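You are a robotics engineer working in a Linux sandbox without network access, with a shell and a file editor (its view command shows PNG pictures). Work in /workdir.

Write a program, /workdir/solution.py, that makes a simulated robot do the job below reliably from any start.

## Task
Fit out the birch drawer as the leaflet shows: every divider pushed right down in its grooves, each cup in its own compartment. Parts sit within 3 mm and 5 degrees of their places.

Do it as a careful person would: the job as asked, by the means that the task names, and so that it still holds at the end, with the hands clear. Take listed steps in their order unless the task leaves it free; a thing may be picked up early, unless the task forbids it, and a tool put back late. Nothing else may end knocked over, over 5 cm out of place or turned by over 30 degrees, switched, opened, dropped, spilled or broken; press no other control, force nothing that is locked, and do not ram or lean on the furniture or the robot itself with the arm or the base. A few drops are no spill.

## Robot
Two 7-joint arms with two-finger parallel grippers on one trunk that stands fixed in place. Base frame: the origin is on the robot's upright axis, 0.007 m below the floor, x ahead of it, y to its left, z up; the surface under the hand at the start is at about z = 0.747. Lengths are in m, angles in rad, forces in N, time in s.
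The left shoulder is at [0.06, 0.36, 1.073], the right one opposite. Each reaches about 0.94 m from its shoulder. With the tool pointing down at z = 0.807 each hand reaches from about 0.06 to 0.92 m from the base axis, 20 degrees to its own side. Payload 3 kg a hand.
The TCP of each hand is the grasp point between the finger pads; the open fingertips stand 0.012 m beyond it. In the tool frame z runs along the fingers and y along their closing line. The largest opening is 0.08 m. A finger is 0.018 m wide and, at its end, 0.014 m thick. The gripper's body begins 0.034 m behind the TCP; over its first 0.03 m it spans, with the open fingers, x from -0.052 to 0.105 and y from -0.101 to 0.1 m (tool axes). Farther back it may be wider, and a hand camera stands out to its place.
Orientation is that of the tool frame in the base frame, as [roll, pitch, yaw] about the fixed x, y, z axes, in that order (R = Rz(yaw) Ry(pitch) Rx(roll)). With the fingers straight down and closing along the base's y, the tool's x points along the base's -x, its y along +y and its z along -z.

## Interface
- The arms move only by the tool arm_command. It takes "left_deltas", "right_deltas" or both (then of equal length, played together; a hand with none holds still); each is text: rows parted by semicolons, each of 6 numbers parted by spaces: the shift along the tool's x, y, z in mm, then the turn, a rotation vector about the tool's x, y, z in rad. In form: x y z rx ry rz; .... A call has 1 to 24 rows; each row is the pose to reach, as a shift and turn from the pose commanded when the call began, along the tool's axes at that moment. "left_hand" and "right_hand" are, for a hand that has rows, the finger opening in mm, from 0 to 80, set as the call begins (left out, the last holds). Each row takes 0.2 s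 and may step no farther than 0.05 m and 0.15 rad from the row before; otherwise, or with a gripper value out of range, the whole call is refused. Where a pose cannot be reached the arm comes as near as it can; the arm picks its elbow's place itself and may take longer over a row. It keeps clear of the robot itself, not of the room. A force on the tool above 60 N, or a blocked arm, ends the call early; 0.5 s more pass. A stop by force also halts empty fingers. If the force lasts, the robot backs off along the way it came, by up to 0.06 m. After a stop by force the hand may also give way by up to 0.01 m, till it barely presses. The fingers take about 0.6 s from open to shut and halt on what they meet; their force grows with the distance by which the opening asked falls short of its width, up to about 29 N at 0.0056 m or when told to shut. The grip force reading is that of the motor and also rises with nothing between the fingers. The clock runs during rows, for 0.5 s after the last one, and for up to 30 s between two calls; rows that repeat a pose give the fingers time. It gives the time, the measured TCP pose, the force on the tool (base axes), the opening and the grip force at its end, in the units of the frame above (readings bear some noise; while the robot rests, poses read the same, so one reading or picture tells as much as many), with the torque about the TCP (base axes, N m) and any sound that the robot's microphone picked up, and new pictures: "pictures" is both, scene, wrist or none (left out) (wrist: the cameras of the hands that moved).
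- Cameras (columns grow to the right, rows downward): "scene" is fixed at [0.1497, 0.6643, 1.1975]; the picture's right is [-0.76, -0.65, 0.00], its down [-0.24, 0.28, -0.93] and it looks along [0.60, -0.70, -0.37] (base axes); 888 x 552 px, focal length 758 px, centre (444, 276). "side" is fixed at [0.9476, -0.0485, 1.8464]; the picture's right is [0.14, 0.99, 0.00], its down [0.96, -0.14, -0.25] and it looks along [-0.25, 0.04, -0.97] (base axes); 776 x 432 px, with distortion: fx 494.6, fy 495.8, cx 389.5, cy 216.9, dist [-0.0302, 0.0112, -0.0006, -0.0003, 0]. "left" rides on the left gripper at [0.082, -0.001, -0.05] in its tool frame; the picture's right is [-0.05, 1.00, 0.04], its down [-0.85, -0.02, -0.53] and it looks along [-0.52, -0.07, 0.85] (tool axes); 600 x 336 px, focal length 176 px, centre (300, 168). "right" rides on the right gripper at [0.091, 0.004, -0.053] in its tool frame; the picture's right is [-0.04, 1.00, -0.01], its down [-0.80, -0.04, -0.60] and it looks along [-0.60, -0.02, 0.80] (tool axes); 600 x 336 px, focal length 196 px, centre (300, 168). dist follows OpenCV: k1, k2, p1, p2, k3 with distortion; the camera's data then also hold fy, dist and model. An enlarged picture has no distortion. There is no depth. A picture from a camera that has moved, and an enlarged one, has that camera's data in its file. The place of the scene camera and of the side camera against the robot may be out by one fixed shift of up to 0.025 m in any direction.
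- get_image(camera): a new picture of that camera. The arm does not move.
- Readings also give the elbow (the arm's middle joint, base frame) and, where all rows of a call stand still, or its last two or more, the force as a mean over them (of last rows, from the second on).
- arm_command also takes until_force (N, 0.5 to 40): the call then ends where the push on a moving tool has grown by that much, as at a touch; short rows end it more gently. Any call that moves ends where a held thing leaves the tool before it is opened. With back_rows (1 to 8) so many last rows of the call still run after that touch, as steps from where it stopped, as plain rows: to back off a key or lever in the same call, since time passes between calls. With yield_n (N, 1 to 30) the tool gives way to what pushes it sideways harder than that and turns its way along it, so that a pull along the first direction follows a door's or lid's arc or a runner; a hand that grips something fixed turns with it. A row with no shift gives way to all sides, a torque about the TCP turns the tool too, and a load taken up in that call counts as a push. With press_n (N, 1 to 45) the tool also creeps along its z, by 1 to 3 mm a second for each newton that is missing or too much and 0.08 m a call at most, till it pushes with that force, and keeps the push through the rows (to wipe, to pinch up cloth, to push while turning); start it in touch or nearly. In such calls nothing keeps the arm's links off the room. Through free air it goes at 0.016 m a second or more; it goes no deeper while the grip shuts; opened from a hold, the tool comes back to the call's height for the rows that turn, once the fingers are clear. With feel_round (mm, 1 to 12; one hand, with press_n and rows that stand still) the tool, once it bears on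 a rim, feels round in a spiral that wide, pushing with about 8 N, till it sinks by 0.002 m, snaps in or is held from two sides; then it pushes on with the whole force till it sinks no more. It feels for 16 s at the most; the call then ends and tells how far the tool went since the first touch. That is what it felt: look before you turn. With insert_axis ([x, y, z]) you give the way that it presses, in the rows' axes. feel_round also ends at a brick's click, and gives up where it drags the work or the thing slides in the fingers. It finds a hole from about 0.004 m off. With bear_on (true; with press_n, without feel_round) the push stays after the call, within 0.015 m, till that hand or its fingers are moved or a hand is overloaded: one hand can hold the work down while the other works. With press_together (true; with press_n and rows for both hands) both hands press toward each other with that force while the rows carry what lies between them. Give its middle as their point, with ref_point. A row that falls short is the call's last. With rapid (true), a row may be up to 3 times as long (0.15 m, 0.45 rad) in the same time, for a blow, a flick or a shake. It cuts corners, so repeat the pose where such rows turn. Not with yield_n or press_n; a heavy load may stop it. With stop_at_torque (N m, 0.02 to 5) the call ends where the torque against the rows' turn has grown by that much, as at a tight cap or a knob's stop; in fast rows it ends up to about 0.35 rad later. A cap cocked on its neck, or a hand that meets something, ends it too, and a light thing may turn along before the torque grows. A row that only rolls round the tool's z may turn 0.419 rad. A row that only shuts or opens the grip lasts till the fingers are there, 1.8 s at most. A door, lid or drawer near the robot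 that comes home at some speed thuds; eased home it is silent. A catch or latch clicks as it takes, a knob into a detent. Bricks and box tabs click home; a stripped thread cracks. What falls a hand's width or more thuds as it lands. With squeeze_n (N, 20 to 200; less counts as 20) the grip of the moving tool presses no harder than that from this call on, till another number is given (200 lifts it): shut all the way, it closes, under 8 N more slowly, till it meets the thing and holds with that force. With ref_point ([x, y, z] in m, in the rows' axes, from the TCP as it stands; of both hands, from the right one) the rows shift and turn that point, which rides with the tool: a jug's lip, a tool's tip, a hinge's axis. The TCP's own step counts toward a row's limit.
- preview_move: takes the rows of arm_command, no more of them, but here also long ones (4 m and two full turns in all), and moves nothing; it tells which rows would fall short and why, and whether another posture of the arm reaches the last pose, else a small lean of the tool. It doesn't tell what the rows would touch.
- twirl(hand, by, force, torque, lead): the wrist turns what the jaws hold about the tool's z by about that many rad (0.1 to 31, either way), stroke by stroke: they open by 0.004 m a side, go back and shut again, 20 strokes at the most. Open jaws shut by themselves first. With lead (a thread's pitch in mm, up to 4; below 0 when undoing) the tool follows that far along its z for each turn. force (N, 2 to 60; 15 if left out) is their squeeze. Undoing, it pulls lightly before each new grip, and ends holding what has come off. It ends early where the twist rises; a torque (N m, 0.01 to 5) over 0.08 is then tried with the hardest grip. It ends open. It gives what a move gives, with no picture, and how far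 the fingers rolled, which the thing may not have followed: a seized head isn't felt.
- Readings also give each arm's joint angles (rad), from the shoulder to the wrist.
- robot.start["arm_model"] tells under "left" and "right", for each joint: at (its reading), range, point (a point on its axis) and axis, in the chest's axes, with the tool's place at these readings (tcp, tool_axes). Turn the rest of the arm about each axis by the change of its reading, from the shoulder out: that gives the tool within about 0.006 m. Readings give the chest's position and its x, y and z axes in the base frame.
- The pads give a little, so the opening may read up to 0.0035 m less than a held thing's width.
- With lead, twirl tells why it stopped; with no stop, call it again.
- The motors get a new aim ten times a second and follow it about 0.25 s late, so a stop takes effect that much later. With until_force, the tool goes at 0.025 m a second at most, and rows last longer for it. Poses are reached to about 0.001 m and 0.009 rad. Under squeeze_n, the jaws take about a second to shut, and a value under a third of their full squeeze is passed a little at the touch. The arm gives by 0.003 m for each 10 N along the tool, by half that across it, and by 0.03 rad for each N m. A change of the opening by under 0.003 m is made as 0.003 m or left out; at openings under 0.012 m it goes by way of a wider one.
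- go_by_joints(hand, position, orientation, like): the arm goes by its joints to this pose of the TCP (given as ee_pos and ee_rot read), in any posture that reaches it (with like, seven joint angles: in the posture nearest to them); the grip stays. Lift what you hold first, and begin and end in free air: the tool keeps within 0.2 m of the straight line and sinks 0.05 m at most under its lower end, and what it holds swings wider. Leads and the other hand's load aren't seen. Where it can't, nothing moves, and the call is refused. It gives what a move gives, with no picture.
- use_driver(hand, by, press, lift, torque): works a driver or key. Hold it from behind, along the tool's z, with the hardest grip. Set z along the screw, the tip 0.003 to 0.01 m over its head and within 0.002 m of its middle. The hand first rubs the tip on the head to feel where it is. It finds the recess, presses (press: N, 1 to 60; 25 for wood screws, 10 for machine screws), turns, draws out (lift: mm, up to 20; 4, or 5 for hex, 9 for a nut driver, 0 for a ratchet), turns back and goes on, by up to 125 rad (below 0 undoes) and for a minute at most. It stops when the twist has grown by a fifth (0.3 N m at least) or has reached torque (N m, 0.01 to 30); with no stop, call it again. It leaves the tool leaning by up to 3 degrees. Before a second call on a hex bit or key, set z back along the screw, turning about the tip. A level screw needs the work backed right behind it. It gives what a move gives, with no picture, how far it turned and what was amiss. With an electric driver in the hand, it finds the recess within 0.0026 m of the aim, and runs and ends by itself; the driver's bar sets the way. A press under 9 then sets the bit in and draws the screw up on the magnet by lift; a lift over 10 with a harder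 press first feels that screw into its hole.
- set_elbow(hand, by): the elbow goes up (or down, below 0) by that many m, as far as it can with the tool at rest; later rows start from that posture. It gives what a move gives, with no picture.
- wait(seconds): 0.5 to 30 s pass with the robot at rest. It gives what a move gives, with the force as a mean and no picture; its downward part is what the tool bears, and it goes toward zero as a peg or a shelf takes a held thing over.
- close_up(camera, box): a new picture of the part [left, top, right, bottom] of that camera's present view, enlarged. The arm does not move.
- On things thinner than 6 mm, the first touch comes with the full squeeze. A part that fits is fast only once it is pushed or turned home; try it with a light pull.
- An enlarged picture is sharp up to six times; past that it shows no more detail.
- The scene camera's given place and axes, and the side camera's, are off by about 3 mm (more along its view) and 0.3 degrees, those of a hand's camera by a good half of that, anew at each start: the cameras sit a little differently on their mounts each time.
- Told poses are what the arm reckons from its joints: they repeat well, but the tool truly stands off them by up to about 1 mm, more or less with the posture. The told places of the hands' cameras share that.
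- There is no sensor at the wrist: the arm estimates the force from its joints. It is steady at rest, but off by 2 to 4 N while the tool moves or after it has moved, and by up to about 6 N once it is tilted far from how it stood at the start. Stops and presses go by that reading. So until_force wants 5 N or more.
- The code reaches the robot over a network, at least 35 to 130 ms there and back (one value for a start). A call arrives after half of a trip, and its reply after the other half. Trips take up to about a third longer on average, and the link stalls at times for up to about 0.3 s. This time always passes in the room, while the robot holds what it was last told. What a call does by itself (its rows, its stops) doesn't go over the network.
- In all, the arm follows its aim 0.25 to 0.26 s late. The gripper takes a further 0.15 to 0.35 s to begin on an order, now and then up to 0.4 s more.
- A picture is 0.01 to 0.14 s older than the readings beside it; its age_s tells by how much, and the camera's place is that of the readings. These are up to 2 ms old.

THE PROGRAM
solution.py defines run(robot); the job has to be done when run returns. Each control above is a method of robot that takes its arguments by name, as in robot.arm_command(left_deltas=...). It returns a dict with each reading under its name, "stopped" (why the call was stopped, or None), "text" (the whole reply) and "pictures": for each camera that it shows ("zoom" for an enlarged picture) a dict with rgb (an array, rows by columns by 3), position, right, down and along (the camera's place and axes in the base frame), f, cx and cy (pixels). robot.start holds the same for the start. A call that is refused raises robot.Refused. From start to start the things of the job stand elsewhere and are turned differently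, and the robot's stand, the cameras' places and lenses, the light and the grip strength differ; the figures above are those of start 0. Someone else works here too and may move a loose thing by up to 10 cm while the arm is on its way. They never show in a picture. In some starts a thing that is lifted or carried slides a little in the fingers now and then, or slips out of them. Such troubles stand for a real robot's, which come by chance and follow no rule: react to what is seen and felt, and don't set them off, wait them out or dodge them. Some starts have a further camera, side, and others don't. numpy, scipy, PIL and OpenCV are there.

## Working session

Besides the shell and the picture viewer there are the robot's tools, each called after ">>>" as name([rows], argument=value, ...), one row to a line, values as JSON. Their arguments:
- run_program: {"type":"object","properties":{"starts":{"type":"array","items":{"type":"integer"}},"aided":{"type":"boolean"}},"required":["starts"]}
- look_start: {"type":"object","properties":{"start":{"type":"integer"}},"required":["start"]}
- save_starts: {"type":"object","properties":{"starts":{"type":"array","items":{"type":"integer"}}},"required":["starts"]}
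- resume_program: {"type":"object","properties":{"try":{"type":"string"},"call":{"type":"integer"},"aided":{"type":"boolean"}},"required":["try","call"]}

Start 0 reads:
time_s: 0.0
left_ee_pos: [0.6709, 0.1964, 1.0374]
left_ee_rot: [-3.142, 0.0, -3.141]
left_force: [0.0, 0.0, 0.0]
left_torque: [0.0, 0.0, 0.0]
left_grip_width: 0.0801
left_grip_force: 0.2
left_joint angles: [0.175, 0.283, 0.096, 1.784, -0.031, 1.077, 0.283]
left_elbow: [0.2231, 0.3229, 1.3539]
right_ee_pos: [0.594, -0.34, 1.0871]
right_ee_rot: [-3.141, 0.0, -3.141]
right_force: [0.0, 0.0, 0.0]
right_torque: [0.0, 0.0, 0.0]
right_grip_width: 0.0801
right_grip_force: 0.1
right_joint angles: [0.051, -0.052, -0.012, 2.089, 0.0, 1.105, 0.038]
right_elbow: [0.1258, -0.358, 1.3929]
chest position: [0.0001, 0.0001, 1.0729]
chest axes: [[1.0, 0.0004, 0.0], [-0.0004, 1.0, 0.0], [0.0, 0.0, 1.0]]
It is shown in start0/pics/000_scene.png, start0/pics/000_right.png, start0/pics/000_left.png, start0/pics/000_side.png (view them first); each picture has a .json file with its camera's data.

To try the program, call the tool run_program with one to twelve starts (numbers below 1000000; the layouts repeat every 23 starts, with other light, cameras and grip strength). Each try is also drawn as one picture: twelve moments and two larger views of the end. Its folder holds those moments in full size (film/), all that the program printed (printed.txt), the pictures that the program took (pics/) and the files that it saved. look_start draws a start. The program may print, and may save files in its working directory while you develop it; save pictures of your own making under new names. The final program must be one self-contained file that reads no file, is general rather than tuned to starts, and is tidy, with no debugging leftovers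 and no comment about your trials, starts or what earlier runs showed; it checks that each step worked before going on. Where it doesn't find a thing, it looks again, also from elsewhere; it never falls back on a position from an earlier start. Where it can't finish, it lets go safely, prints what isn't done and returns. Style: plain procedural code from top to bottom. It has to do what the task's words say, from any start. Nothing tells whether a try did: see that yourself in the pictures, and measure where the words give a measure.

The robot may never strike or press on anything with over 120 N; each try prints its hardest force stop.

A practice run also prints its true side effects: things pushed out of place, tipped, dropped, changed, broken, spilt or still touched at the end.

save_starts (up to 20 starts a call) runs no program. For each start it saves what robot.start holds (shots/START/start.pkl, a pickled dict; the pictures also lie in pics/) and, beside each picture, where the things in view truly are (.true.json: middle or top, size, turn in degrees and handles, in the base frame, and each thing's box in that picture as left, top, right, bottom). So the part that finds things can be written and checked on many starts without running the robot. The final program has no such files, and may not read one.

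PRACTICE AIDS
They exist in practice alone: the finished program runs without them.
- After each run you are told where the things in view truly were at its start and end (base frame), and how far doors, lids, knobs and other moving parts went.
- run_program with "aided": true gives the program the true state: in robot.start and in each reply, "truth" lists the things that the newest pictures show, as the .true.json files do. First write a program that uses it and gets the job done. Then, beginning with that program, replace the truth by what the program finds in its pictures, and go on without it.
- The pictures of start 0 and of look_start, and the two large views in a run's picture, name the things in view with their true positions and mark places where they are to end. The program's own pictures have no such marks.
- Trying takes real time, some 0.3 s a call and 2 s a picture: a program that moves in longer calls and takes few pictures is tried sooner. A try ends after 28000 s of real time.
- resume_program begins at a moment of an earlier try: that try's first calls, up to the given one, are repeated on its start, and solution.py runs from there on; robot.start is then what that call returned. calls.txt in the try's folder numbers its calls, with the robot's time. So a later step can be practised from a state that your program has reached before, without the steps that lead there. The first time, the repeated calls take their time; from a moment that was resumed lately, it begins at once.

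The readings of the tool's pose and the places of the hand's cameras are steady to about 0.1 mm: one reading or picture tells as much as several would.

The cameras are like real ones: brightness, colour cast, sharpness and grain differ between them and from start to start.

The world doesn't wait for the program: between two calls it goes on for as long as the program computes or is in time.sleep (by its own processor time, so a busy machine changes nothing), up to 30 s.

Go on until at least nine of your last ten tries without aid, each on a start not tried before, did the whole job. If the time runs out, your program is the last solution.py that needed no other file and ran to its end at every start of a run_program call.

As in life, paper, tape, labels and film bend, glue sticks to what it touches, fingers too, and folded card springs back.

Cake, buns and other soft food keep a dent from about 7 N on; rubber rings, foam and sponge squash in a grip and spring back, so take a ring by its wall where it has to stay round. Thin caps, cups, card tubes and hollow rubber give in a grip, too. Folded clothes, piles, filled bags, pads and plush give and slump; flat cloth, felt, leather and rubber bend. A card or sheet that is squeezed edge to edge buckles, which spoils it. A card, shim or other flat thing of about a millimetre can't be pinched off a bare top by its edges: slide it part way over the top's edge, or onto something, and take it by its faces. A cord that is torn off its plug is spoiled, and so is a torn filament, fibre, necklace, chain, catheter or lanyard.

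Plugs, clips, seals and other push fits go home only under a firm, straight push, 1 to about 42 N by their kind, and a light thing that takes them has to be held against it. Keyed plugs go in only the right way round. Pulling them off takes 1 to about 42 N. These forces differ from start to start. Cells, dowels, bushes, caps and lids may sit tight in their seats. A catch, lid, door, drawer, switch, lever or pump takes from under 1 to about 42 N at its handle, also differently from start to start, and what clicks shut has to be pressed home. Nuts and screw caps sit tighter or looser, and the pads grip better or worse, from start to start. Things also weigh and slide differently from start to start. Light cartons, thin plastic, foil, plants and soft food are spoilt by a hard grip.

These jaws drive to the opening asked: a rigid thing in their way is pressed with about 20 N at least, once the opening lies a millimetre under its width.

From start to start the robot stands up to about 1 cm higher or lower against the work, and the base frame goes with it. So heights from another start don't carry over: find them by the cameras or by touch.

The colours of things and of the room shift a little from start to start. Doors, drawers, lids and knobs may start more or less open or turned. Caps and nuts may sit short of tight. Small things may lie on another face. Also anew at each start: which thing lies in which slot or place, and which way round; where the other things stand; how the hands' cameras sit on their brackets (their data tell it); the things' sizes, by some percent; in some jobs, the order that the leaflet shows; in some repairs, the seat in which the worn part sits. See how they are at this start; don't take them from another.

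```bash
cd /workdir && ls -laR . | head -50 && for f in start0/pics/*.json; do echo $f; cat $f; echo; done
```

```text
.:
total 16
drwxr-xr-x  4 agent agent 4096 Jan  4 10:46 .
drwxr-xr-x 22 root  root  4096 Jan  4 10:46 ..
drwxr-xr-x  2 agent agent 4096 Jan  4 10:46 pics
drwxr-xr-x  3 agent agent 4096 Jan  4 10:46 start0

./pics:
total 8
drwxr-xr-x 2 agent agent 4096 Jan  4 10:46 .
drwxr-xr-x 4 agent agent 4096 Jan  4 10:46 ..

./start0:
total 12
drwxr-xr-x 3 agent agent 4096 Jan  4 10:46 .
drwxr-xr-x 4 agent agent 4096 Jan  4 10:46 ..
drwxr-xr-x 2 agent agent 4096 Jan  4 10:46 pics

./start0/pics:
total 1872
drwxr-xr-x 2 agent agent   4096 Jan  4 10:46 .
drwxr-xr-x 3 agent agent   4096 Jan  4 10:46 ..
-rw-r--r-- 1 agent agent    199 Jan  1  1970 000_left.json
-rw-r--r-- 1 agent agent 311156 Jan  1  1970 000_left.png
-rw-r--r-- 1 agent agent    199 Jan  1  1970 000_right.json
-rw-r--r-- 1 agent agent 332694 Jan  1  1970 000_right.png
-rw-r--r-- 1 agent agent    196 Jan  1  1970 000_scene.json
-rw-r--r-- 1 agent agent 762434 Jan  1  1970 000_scene.png
-rw-r--r-- 1 agent agent    278 Jan  1  1970 000_side.json
-rw-r--r-- 1 agent agent 477213 Jan  1  1970 000_side.png
start0/pics/000_left.json
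{"position": [0.5891, 0.1963, 1.0866], "right": [0.0566, 0.9975, -0.0421], "down": [0.8502, -0.026, 0.5258], "along": [0.5234, -0.0656, -0.8495], "f": 176.3, "cx": 300.0, "cy": 168.0, "age_s": 0.047}
start0/pics/000_right.json
{"position": [0.503, -0.3352, 1.1409], "right": [0.0419, 0.9991, 0.0085], "down": [0.8017, -0.0387, 0.5965], "along": [0.5963, -0.0182, -0.8026], "f": 196.1, "cx": 300.0, "cy": 168.0, "age_s": 0.046}
start0/pics/000_scene.json
{"position": [0.1497, 0.6643, 1.1975], "right": [-0.7602, -0.6497, 0.0], "down": [-0.243, 0.2843, -0.9274], "along": [0.6026, -0.705, -0.374], "f": 758.3, "cx": 444.0, "cy": 276.0, "age_s": 0.025}
start0/pics/000_side.json
{"position": [0.9476, -0.0485, 1.8464], "right": [0.1422, 0.9898, 0.0], "down": [0.9585, -0.1377, -0.2497], "along": [-0.2472, 0.0355, -0.9683], "f": 494.6, "cx": 389.5, "cy": 216.9, "fy": 495.8, "dist": [-0.0302, 0.0112, -0.0006, -0.0003, 0], "model": "radial", "age_s": 0.054}
```

View /workdir/start0/pics/000_scene.png

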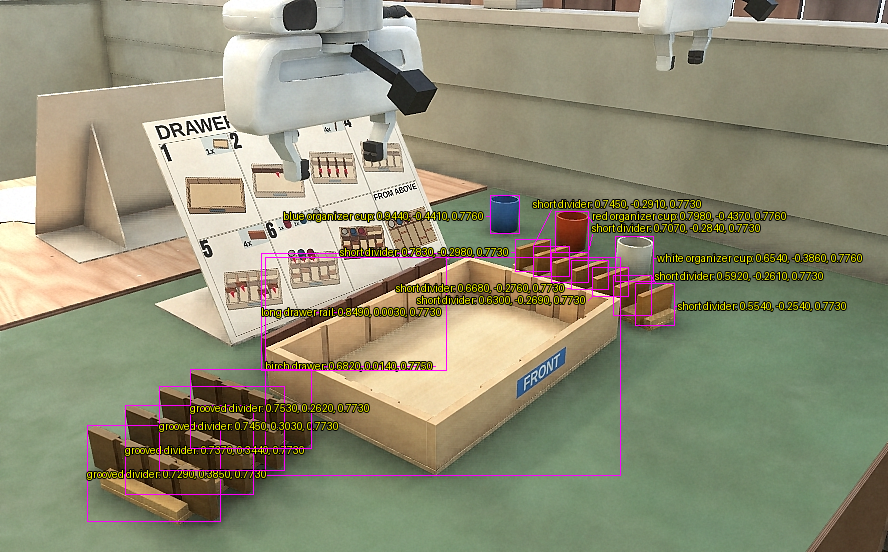

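View /workdir/start0/pics/000_side.png

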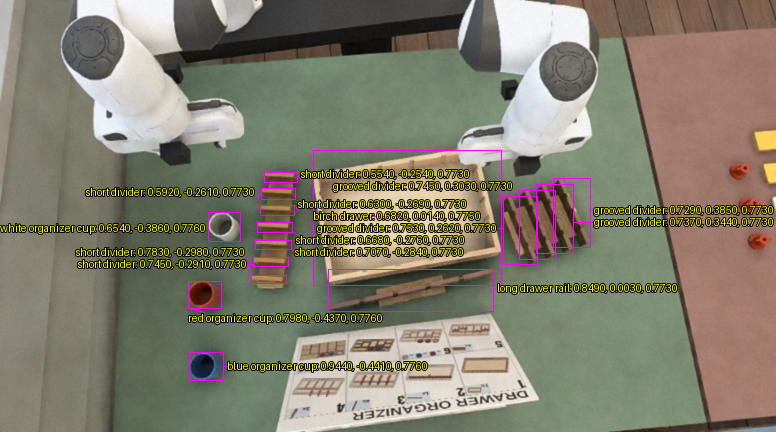

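View /workdir/start0/pics/000_left.png

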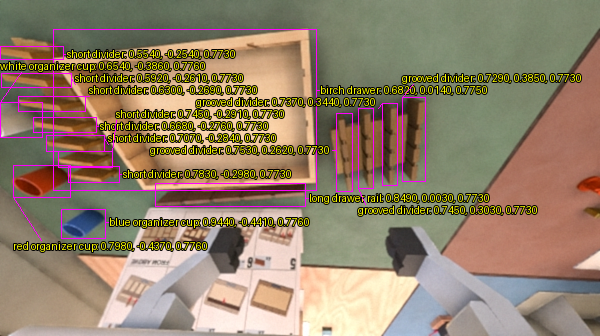

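View /workdir/start0/pics/000_right.png

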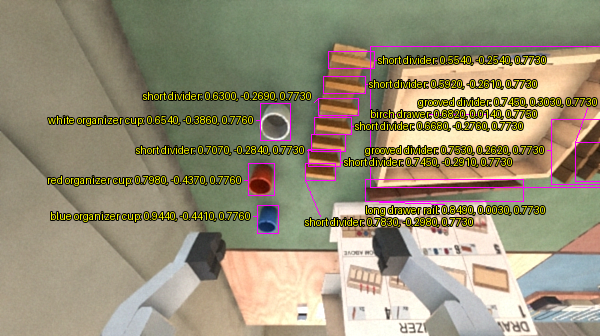

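>>> save_starts(starts=[0,1,2,3,4,5,6,7,8,9,10,11])

```text
shots/0: start.pkl, pics/000_scene.true.json, pics/000_right.true.json, pics/000_left.true.json, pics/000_side.true.json
shots/1: start.pkl, pics/000_scene.true.json, pics/000_right.true.json, pics/000_left.true.json, pics/000_side.true.json
shots/2: start.pkl, pics/000_scene.true.json, pics/000_right.true.json, pics/000_left.true.json, pics/000_side.true.json
shots/3: start.pkl, pics/000_scene.true.json, pics/000_right.true.json, pics/000_left.true.json, pics/000_side.true.json
shots/4: start.pkl, pics/000_scene.true.json, pics/000_right.true.json, pics/000_left.true.json, pics/000_side.true.json
shots/5: start.pkl, pics/000_scene.true.json, pics/000_right.true.json, pics/000_left.true.json, pics/000_side.true.json
shots/6: start.pkl, pics/000_scene.true.json, pics/000_right.true.json, pics/000_left.true.json, pics/000_side.true.json
shots/7: start.pkl, pics/000_scene.true.json, pics/000_right.true.json, pics/000_left.true.json, pics/000_side.true.json
shots/8: start.pkl, pics/000_scene.true.json, pics/000_right.true.json, pics/000_left.true.json, pics/000_side.true.json
shots/9: start.pkl, pics/000_scene.true.json, pics/000_right.true.json, pics/000_left.true.json, pics/000_side.true.json
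shots/10: start.pkl, pics/000_scene.true.json, pics/000_right.true.json, pics/000_left.true.json, pics/000_side.true.json
shots/11: start.pkl, pics/000_scene.true.json, pics/000_right.true.json, pics/000_left.true.json, pics/000_side.true.json
```

```bash
cd /workdir && nproc && free -g && python3 -c "import cv2, scipy, numpy, sys; print(cv2.__version__, scipy.__version__, numpy.__version__, sys.version)"; pip list 2>/dev/null | head -50
```

```text
2
               total        used        free      shared  buff/cache   available
Mem:               3           0           3           0           0           3
Swap:              0           0           0
4.12.0 1.16.1 2.3.5 3.13.15 (main, Aug  5 2026, 12:25:43) [GCC 15.3.0]
```

```bash
cd /workdir && ls -R shots/0 shots/1 && python3 -c "
import json,pickle
d=json.load(open('shots/0/pics/000_scene.true.json'))
print(json.dumps(d,indent=0)[:200])
for t in (d if isinstance(d,list) else d.get('things',d)): print(t)
s=pickle.load(open('shots/0/start.pkl','rb'))
for k,v in s.items():
    if k!='pictures': print(k,':',v)
for k,v in s['pictures'].items(): print(k,{a:(b if a!='rgb' else b.shape) for a,b in v.items()})
"
```

```text
shots/0:
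pics
start.pkl

shots/0/pics:
000_left.json
000_left.png
000_left.true.json
000_right.json
000_right.png
000_right.true.json
000_scene.json
000_scene.png
000_scene.true.json
000_side.json
000_side.png
000_side.true.json

shots/1:
pics
start.pkl

shots/1/pics:
000_left.json
000_left.png
000_left.true.json
000_right.json
000_right.png
000_right.true.json
000_scene.json
000_scene.png
000_scene.true.json
000_side.json
000_side.png
000_side.true.json
{
"time_s": 0.0,
"things": [
{
"name": "birch drawer",
"centre": [
0.682,
0.014,
0.775
],
"size": [
0.374,
0.244,
0.056
],
"yaw": -88.0,
"tilt": 0,
"foot_top_z": [
0.747,
0.803
],
"box": [
265,
257,
6
{'name': 'birch drawer', 'centre': [0.682, 0.014, 0.775], 'size': [0.374, 0.244, 0.056], 'yaw': -88.0, 'tilt': 0, 'foot_top_z': [0.747, 0.803], 'box': [265, 257, 620, 475]}
{'name': 'long drawer rail', 'centre': [0.849, 0.003, 0.773], 'size': [0.356, 0.009, 0.042], 'yaw': 94.0, 'tilt': 0, 'foot_top_z': [0.753, 0.794], 'box': [261, 253, 446, 370]}
{'name': 'grooved divider', 'centre': [0.729, 0.385, 0.773], 'size': [0.154, 0.009, 0.042], 'yaw': -169.0, 'tilt': 0, 'foot_top_z': [0.753, 0.794], 'box': [87, 425, 220, 521]}
{'name': 'grooved divider', 'centre': [0.737, 0.344, 0.773], 'size': [0.154, 0.009, 0.042], 'yaw': -169.0, 'tilt': 0, 'foot_top_z': [0.753, 0.794], 'box': [125, 405, 253, 494]}
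{'name': 'grooved divider', 'centre': [0.745, 0.303, 0.773], 'size': [0.154, 0.009, 0.042], 'yaw': -169.0, 'tilt': 0, 'foot_top_z': [0.753, 0.794], 'box': [159, 386, 284, 470]}
{'name': 'grooved divider', 'centre': [0.753, 0.262, 0.773], 'size': [0.154, 0.009, 0.042], 'yaw': -169.0, 'tilt': 0, 'foot_top_z': [0.753, 0.794], 'box': [190, 369, 311, 448]}
{'name': 'short divider', 'centre': [0.554, -0.254, 0.773], 'size': [0.068, 0.009, 0.042], 'yaw': -101.0, 'tilt': 0, 'foot_top_z': [0.753, 0.794], 'box': [635, 283, 674, 325]}
{'name': 'short divider', 'centre': [0.592, -0.261, 0.773], 'size': [0.068, 0.009, 0.042], 'yaw': -101.0, 'tilt': 0, 'foot_top_z': [0.753, 0.794], 'box': [613, 275, 651, 315]}
{'name': 'short divider', 'centre': [0.63, -0.269, 0.773], 'size': [0.068, 0.009, 0.042], 'yaw': -101.0, 'tilt': 0, 'foot_top_z': [0.753, 0.794], 'box': [592, 267, 628, 296]}
{'name': 'short divider', 'centre': [0.668, -0.276, 0.773], 'size': [0.068, 0.009, 0.042], 'yaw': -101.0, 'tilt': 0, 'foot_top_z': [0.753, 0.794], 'box': [571, 260, 608, 289]}
{'name': 'short divider', 'centre': [0.707, -0.284, 0.773], 'size': [0.068, 0.009, 0.042], 'yaw': -101.0, 'tilt': 0, 'foot_top_z': [0.753, 0.794], 'box': [551, 252, 588, 282]}
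{'name': 'short divider', 'centre': [0.745, -0.291, 0.773], 'size': [0.068, 0.009, 0.042], 'yaw': -101.0, 'tilt': 0, 'foot_top_z': [0.753, 0.794], 'box': [533, 246, 569, 276]}
{'name': 'short divider', 'centre': [0.783, -0.298, 0.773], 'size': [0.068, 0.009, 0.042], 'yaw': -101.0, 'tilt': 0, 'foot_top_z': [0.753, 0.794], 'box': [515, 239, 550, 271]}
{'name': 'white organizer cup', 'centre': [0.654, -0.386, 0.776], 'size': [0.054, 0.052, 0.057], 'yaw': -106.0, 'tilt': 0, 'foot_top_z': [0.747, 0.804], 'box': [615, 236, 653, 281]}
{'name': 'blue organizer cup', 'centre': [0.944, -0.441, 0.776], 'size': [0.054, 0.052, 0.057], 'yaw': -52.0, 'tilt': 0, 'foot_top_z': [0.747, 0.804], 'box': [490, 195, 519, 233]}
{'name': 'red organizer cup', 'centre': [0.798, -0.437, 0.776], 'size': [0.054, 0.052, 0.057], 'yaw': -105.0, 'tilt': 0, 'foot_top_z': [0.747, 0.804], 'box': [555, 211, 588, 252]}
stopped : None
text : time_s: 0.0
left_ee_pos: [0.6709, 0.1964, 1.0374]
left_ee_rot: [-3.142, 0.0, -3.141]
left_force: [0.0, 0.0, 0.0]
left_torque: [0.0, 0.0, 0.0]
left_grip_width: 0.0801
left_grip_force: 0.2
left_joint angles: [0.175, 0.283, 0.096, 1.784, -0.031, 1.077, 0.283]
left_elbow: [0.2231, 0.3229, 1.3539]
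right_ee_pos: [0.594, -0.34, 1.0871]
right_ee_rot: [-3.141, 0.0, -3.141]
right_force: [0.0, 0.0, 0.0]
right_torque: [0.0, 0.0, 0.0]
right_grip_width: 0.0801
right_grip_force: 0.1
right_joint angles: [0.051, -0.052, -0.012, 2.089, 0.0, 1.105, 0.038]
right_elbow: [0.1258, -0.358, 1.3929]
chest position: [0.0001, 0.0001, 1.0729]
chest axes: [[1.0, 0.0004, 0.0], [-0.0004, 1.0, 0.0], [0.0, 0.0, 1.0]]
time_s : 0.0
left_ee_pos : [0.6709, 0.1964, 1.0374]
left_ee_rot : [-3.142, 0.0, -3.141]
left_force : [0.0, 0.0, 0.0]
left_torque : [0.0, 0.0, 0.0]
left_grip_width : 0.0801
left_grip_force : 0.2
left_joint angles : [0.175, 0.283, 0.096, 1.784, -0.031, 1.077, 0.283]
left_elbow : [0.2231, 0.3229, 1.3539]
right_ee_pos : [0.594, -0.34, 1.0871]
right_ee_rot : [-3.141, 0.0, -3.141]
right_force : [0.0, 0.0, 0.0]
right_torque : [0.0, 0.0, 0.0]
right_grip_width : 0.0801
right_grip_force : 0.1
right_joint angles : [0.051, -0.052, -0.012, 2.089, 0.0, 1.105, 0.038]
right_elbow : [0.1258, -0.358, 1.3929]
chest position : [0.0001, 0.0001, 1.0729]
chest axes : [[1.0, 0.0004, 0.0], [-0.0004, 1.0, 0.0], [0.0, 0.0, 1.0]]
arm_model : {'left': {'at': [0.17506, 0.28274, 0.09617, 1.7832, -0.03089, 1.07634, 0.28239], 'range': [[-2.86234, 2.86234], [-1.72788, 1.72788], [-2.86234, 2.86234], [0.10472, 3.03687], [-2.86234, 2.86234], [-0.57596, 3.12414], [-3.64774, 2.07694]], 'point': [[0.06, 0.36, 0.0], [0.06, 0.36, 0.0], [0.1468, 0.3446, 0.3034], [0.2231, 0.3231, 0.2805], [0.5861, 0.2205, 0.1712], [0.5861, 0.2205, 0.1712], [0.6707, 0.1961, 0.0642]], 'axis': [[0.0, 0.0, -1.0], [0.1742, 0.9847, 0.0], [-0.2748, 0.0486, -0.9603], [0.2643, 0.9641, -0.0268], [-0.8458, 0.245, 0.4739], [0.2785, 0.9604, 0.0004], [-0.0008, -0.0002, 1.0]], 'slides': [False, False, False, False, False, False, False], 'tcp': [0.6708, 0.1961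, -0.0358], 'tool_axes': [[-1.0, -0.0002, -0.0008], [-0.0002, 1.0, 0.0002], [0.0008, 0.0002, -1.0]]}, 'right': {'at': [0.04992, -0.05184, -0.01292, 2.08864, -0.0007, 1.10462, 0.03752], 'range': [[-2.86234, 2.86234], [-1.72788, 1.72788], [-2.86234, 2.86234], [0.10472, 3.03687], [-2.86234, 2.86234], [-0.57596, 3.12414], [-3.64774, 2.07694]], 'point': [[0.06, -0.36, 0.0], [0.06, -0.36, 0.0], [0.0437, -0.3608, 0.3156], [0.126, -0.3578, 0.3198], [0.5059, -0.3436, 0.221], [0.5059, -0.3436, 0.221], [0.5938, -0.3403, 0.114]], 'axis': [[0.0, 0.0, 1.0], [-0.0499, 0.9988, 0.0], [-0.0517, -0.0026, 0.9987], [-0.037, 0.9993, 0.0007], [0.8927, 0.0334, -0.4494], [-0.0373, 0.9993, 0.0001], [0.0002, 0.0001, -1.0]], 'slides': [False, False, False, False, False, False, False], 'tcp': [0.5938, -0.3403, 0.014], 'tool_axes': [[-1.0, 0.0002, -0.0002], [0.0002, 1.0, 0.0001], [0.0002, 0.0001, -1.0]]}}
scene {'position': array([0.1497, 0.6643, 1.1975]), 'right': array([-0.7602, -0.6497,  0.    ]), 'down': array([-0.243 ,  0.2843, -0.9274]), 'along': array([ 0.6026, -0.705 , -0.374 ]), 'f': 758.3, 'cx': 444.0, 'cy': 276.0, 'age_s': 0.025, 'rgb': (552, 888, 3)}
right {'position': array([ 0.503 , -0.3352,  1.1409]), 'right': array([0.0419, 0.9991, 0.0085]), 'down': array([ 0.8017, -0.0387,  0.5965]), 'along': array([ 0.5963, -0.0182, -0.8026]), 'f': 196.1, 'cx': 300.0, 'cy': 168.0, 'age_s': 0.046, 'rgb': (336, 600, 3)}
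left {'position': array([0.5891, 0.1963, 1.0866]), 'right': array([ 0.0566,  0.9975, -0.0421]), 'down': array([ 0.8502, -0.026 ,  0.5258]), 'along': array([ 0.5234, -0.0656, -0.8495]), 'f': 176.3, 'cx': 300.0, 'cy': 168.0, 'age_s': 0.047, 'rgb': (336, 600, 3)}
side {'position': array([ 0.9476, -0.0485,  1.8464]), 'right': array([0.1422, 0.9898, 0.    ]), 'down': array([ 0.9585, -0.1377, -0.2497]), 'along': array([-0.2472,  0.0355, -0.9683]), 'f': 494.6, 'cx': 389.5, 'cy': 216.9, 'fy': 495.8, 'dist': array([-0.0302,  0.0112, -0.0006, -0.0003,  0.    ]), 'model': 'radial', 'age_s': 0.054, 'rgb': (432, 776, 3)}
```

```bash
cd /workdir && mkdir -p dev && cat > dev/mont.py <<'EOF'
import sys,cv2,numpy as np
def mont(files,out,cols=3,scale=1.0):
    ims=[cv2.imread(f) if isinstance(f,str) else f for f in files]
    ims=[cv2.resize(i,None,fx=scale,fy=scale,interpolation=cv2.INTER_AREA if scale<1 else cv2.INTER_CUBIC) for i in ims]
    h=max(i.shape[0] for i in ims);w=max(i.shape[1] for i in ims)
    rows=(len(ims)+cols-1)//cols
    M=np.zeros((rows*h,cols*w,3),np.uint8)
    for k,i in enumerate(ims):
        r,c=divmod(k,cols)
        M[r*h:r*h+i.shape[0],c*w:c*w+i.shape[1]]=i
    cv2.imwrite(out,M)
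if __name__=='__main__':
    mont(sys.argv[4:],sys.argv[1],int(sys.argv[2]),float(sys.argv[3]))
EOF
python3 dev/mont.py dev/m.png 3 0.7 $(for i in 0 1 2 3 4 5 6 7 8 9 10 11; do echo shots/$i/pics/000_scene.png; done); python3 dev/mont.py dev/m2.png 3 0.8 $(for i in 0 1 2 3 4 5 6 7 8 9 10 11; do echo shots/$i/pics/000_side.png; done)
```

```text
(no output)
```

View /workdir/dev/m.png

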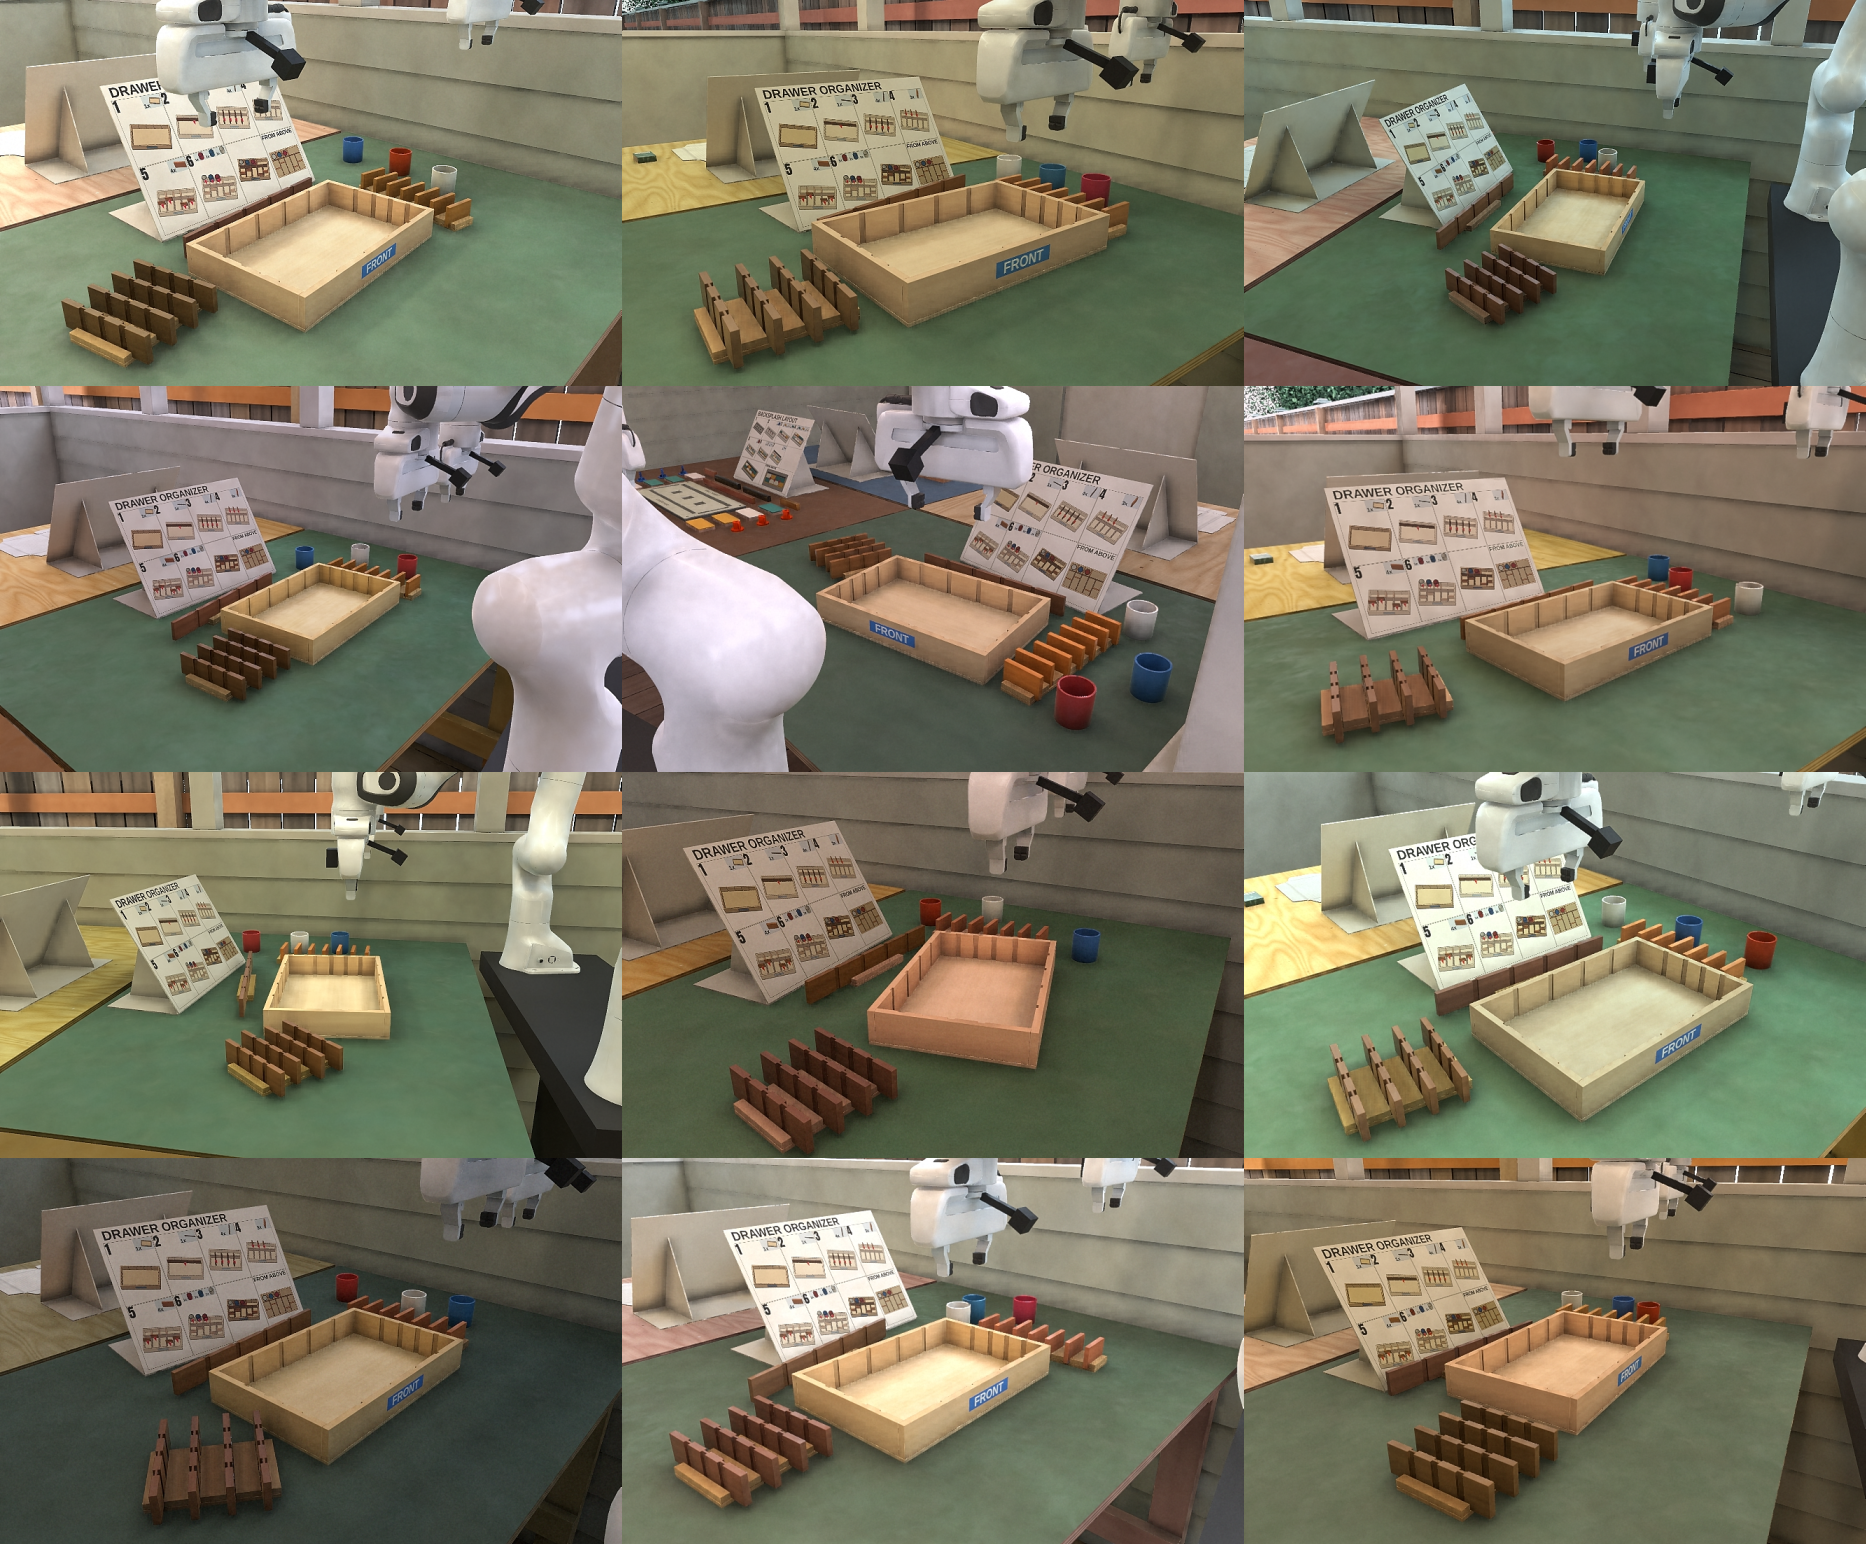

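View /workdir/dev/m2.png

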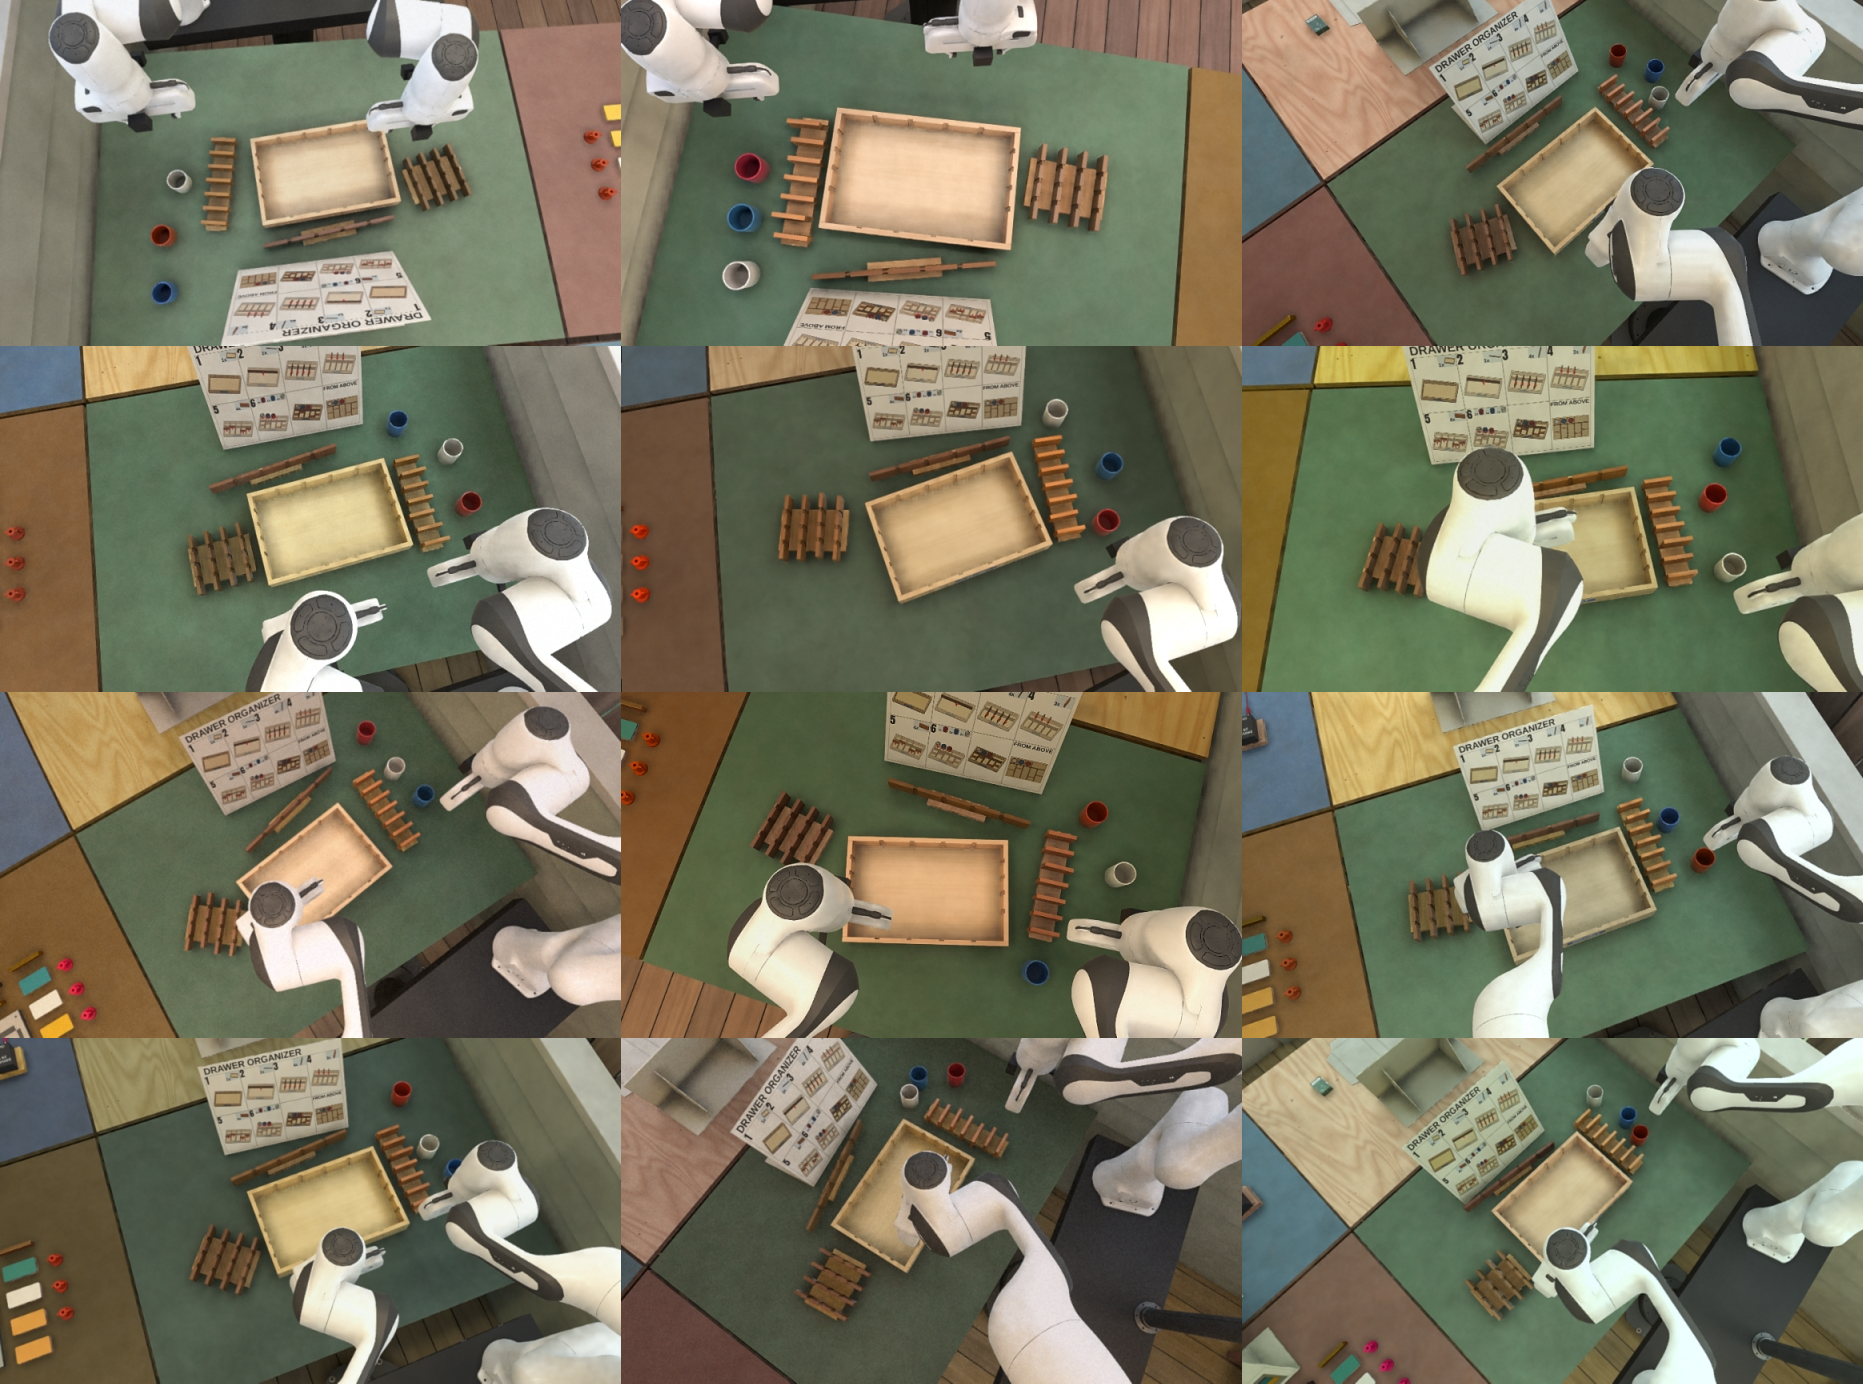

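```bash
cd /workdir && cat > dev/base.py <<'EOF'
import numpy as np, cv2, pickle
from scipy.spatial.transform import Rotation as Rot

def down(yaw=0.0, pitch=0.0):
    # tool x = -base x at yaw 0
    R = np.array([[-1., 0, 0], [0, 1, 0], [0, 0, -1]])
    return Rot.from_euler('z', yaw).as_matrix() @ Rot.from_euler('y', pitch).as_matrix() @ R

CMD = {}
def init(robot):
    for h in ('left', 'right'):
        CMD[h] = (np.array(robot.start[h + '_ee_pos']), Rot.from_euler('xyz', robot.start[h + '_ee_rot']).as_matrix())

def move(robot, h, p, R, step=0.045, **kw):
    r = None
    while True:
        p0, R0 = CMD[h]
        d = R0.T @ (np.array(p) - p0)
        w = Rot.from_matrix(R0.T @ R).as_rotvec()
        n = max(1, int(np.ceil(max(np.linalg.norm(d) / step, np.linalg.norm(w) / 0.14))))
        m = min(n, 24)
        rows = '; '.join(' '.join('%.5f' % v for v in np.r_[d * 1000 * k / n, w * k / n]) for k in range(1, m + 1))
        r = robot.arm_command(**{h + '_deltas': rows}, **kw)
        CMD[h] = (p0 + R0 @ d * m / n, R0 @ Rot.from_rotvec(w * m / n).as_matrix())
        if m == n: return r
EOF
cat dev/base.py > solution.py; cat >> solution.py <<'EOF'
def run(robot):
    init(robot)
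    T = robot.start['truth']
    print(T)
    r = move(robot, 'left', [0.80, 0.03, 1.05], down(0, -0.35))
    print(r['text'])
    r = robot.get_image(camera='left')
    print(r['text'])
    for box in ([150,0,450,168],[150,84,450,252],[200,60,400,172],[300,40,400,96]):
        r = robot.close_up(camera='left', box=box)
        print(r['text'], {k:(v if k!='rgb' else v.shape) for k,v in r['pictures']['zoom'].items()})
    r = move(robot, 'left', [0.60, 0.3, 1.15], down(0, 0))
    r = robot.close_up(camera='scene', box=[130,90,470,350])
    r = robot.close_up(camera='scene', box=[280,170,460,300])
    print({k:(v if k!='rgb' else v.shape) for k,v in r['pictures']['zoom'].items()})
    r = robot.close_up(camera='side', box=[280,320,420,390])
    print({k:(v if k!='rgb' else v.shape) for k,v in r['pictures']['zoom'].items()})
EOF
```

```text
(no output)
```

>>> run_program(starts=[0], aided=true)

```text
start 0: the program ran to its end; ended at 5 s after 10 calls; force stops 0; side effects: none; picture: runs/002_start0/film.png
truly, at the start (base frame, m): birch drawer middle [0.682, 0.014, 0.775], turned -88.0 degrees; long drawer rail middle [0.849, 0.003, 0.773], turned 94.0 degrees; grooved divider middle [0.729, 0.385, 0.773], turned -169.0 degrees; grooved divider middle [0.737, 0.344, 0.773], turned -169.0 degrees; grooved divider middle [0.745, 0.303, 0.773], turned -169.0 degrees; grooved divider middle [0.753, 0.262, 0.773], turned -169.0 degrees; short divider middle [0.554, -0.254, 0.773], turned -101.0 degrees; short divider middle [0.592, -0.261, 0.773], turned -101.0 degrees; short divider middle [0.63, -0.269, 0.773], turned -101.0 degrees; short divider middle [0.668, -0.276, 0.773], turned -101.0 degrees; short divider middle [0.707, -0.284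, 0.773], turned -101.0 degrees; short divider middle [0.745, -0.291, 0.773], turned -101.0 degrees; short divider middle [0.783, -0.298, 0.773], turned -101.0 degrees; white organizer cup middle [0.654, -0.386, 0.776], turned -106.0 degrees; blue organizer cup middle [0.944, -0.441, 0.776], turned -52.0 degrees; red organizer cup middle [0.798, -0.437, 0.776], turned -105.0 degrees
truly, at the end (base frame, m): birch drawer middle [0.682, 0.014, 0.775], turned -88.0 degrees; long drawer rail middle [0.849, 0.003, 0.773], turned 94.0 degrees; grooved divider middle [0.729, 0.385, 0.773], turned -169.0 degrees; grooved divider middle [0.737, 0.344, 0.773], turned -169.0 degrees; grooved divider middle [0.745, 0.303, 0.773], turned -169.0 degrees; grooved divider middle [0.753, 0.262, 0.773], turned -169.0 degrees; short divider middle [0.554, -0.254, 0.773], turned -101.0 degrees; short divider middle [0.592, -0.261, 0.773], turned -101.0 degrees; short divider middle [0.63, -0.269, 0.773], turned -101.0 degrees; short divider middle [0.668, -0.276, 0.773], turned -101.0 degrees; short divider middle [0.707, -0.284, 0.773], turned -101.0 degrees; short divider middle [0.745, -0.291, 0.773], turned -101.0 degrees; short divider middle [0.783, -0.298, 0.773], turned -101.0 degrees; white organizer cup middle [0.654, -0.386, 0.776], turned -106.0 degrees; blue organizer cup middle [0.944, -0.441, 0.776], turned -52.0 degrees; red organizer cup middle [0.798, -0.437, 0.776], turned -105.0 degrees
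_s: 1.6
left_ee_pos: [0.7994, 0.0293, 1.0505]
left_ee_rot: [-3.141, 0.347, -3.14]
left_force: [-2.1, 1.3, -0.8]
left_torque: [-0.23, -0.26, -0.04]
left_grip_width: 0.0801
left_grip_force: 0.1
left_joint angles: [0.403, 0.728, 0.068, 1.143, -0.234, 0.969, 0.553]
left_elbow: [0.3078, 0.2479, 1.2539]
right_ee_pos: [0.5938, -0.3398, 1.0873]
right_ee_rot: [-3.141, 0.0, -3.141]
right_force: [1.3, 0.0, 1.1]
right_torque: [0.04, 0.19, 0.0]
right_grip_width: 0.0801
right_grip_force: 0.0
right_joint angles: [0.051, -0.051, -0.012, 2.087, 0.0, 1.105, 0.037]
right_elbow: [0.1258, -0.358, 1.3929]
left joints allow a turn about the tool's z of: [4.363, -1.745]
chest position: [-0.0001, 0.0003, 1.0729]
chest axes: [[1.0, 0.0, 0.0002], [0.0, 1.0, -0.0002], [-0.0002, 0.0002, 1.0]]
taken
2.00 times; it has an f, cx and cy of its own {'position': array([0.7061, 0.0289, 1.0679]), 'right': array([ 0.0684,  0.9975, -0.0214]), 'down': array([ 0.6207, -0.0256,  0.7836]), 'along': array([ 0.7811, -0.0669, -0.6208]), 'f': 352.6, 'cx': 300.0, 'cy': 336.0, 'age_s': 0.04, 'rgb': (336, 600, 3)}
2.00 times; it has an f, cx and cy of its own {'position': array([0.7062, 0.0291, 1.0686]), 'right': array([ 0.068 ,  0.9975, -0.0217]), 'down': array([ 0.6198, -0.0252,  0.7843]), 'along': array([ 0.7818, -0.0667, -0.62  ]), 'f': 352.6, 'cx': 300.0, 'cy': 168.0, 'age_s': 0.05, 'rgb': (336, 600, 3)}
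3.00 times; it has an f, cx and cy of its own {'position': array([0.7062, 0.0291, 1.0685]), 'right': array([ 0.068 ,  0.9975, -0.0218]), 'down': array([ 0.6198, -0.0251,  0.7843]), 'along': array([ 0.7817, -0.0669, -0.62  ]), 'f': 528.9, 'cx': 300.0, 'cy': 324.0, 'age_s': 0.037, 'rgb': (336, 600, 3)}
6.00 times; it has an f, cx and cy of its own {'position': array([0.7062, 0.0292, 1.0685]), 'right': array([ 0.068 ,  0.9975, -0.022 ]), 'down': array([ 0.6197, -0.025 ,  0.7843]), 'along': array([ 0.7818, -0.0669, -0.6199]), 'f': 1057.9, 'cx': 0.0, 'cy': 768.0, 'age_s': 0.038, 'rgb': (336, 600, 3)}
{'position': array([0.1497, 0.6643, 1.1975]), 'right': array([-0.7602, -0.6497,  0.    ]), 'down': array([-0.243 ,  0.2843, -0.9274]), 'along': array([ 0.6026, -0.705 , -0.374 ]), 'f': 3219.9, 'cx': 758.2, 'cy': 450.1, 'age_s': 0.03, 'rgb': (552, 888, 3)}
{'position': array([ 0.9476, -0.0485,  1.8464]), 'right': array([0.1422, 0.9898, 0.    ]), 'down': array([ 0.9585, -0.1377, -0.2497]), 'along': array([-0.2472,  0.0355, -0.9683]), 'f': 2727.5, 'cx': 607.0, 'cy': -545.0, 'age_s': 0.023, 'rgb': (436, 776, 3)}
```

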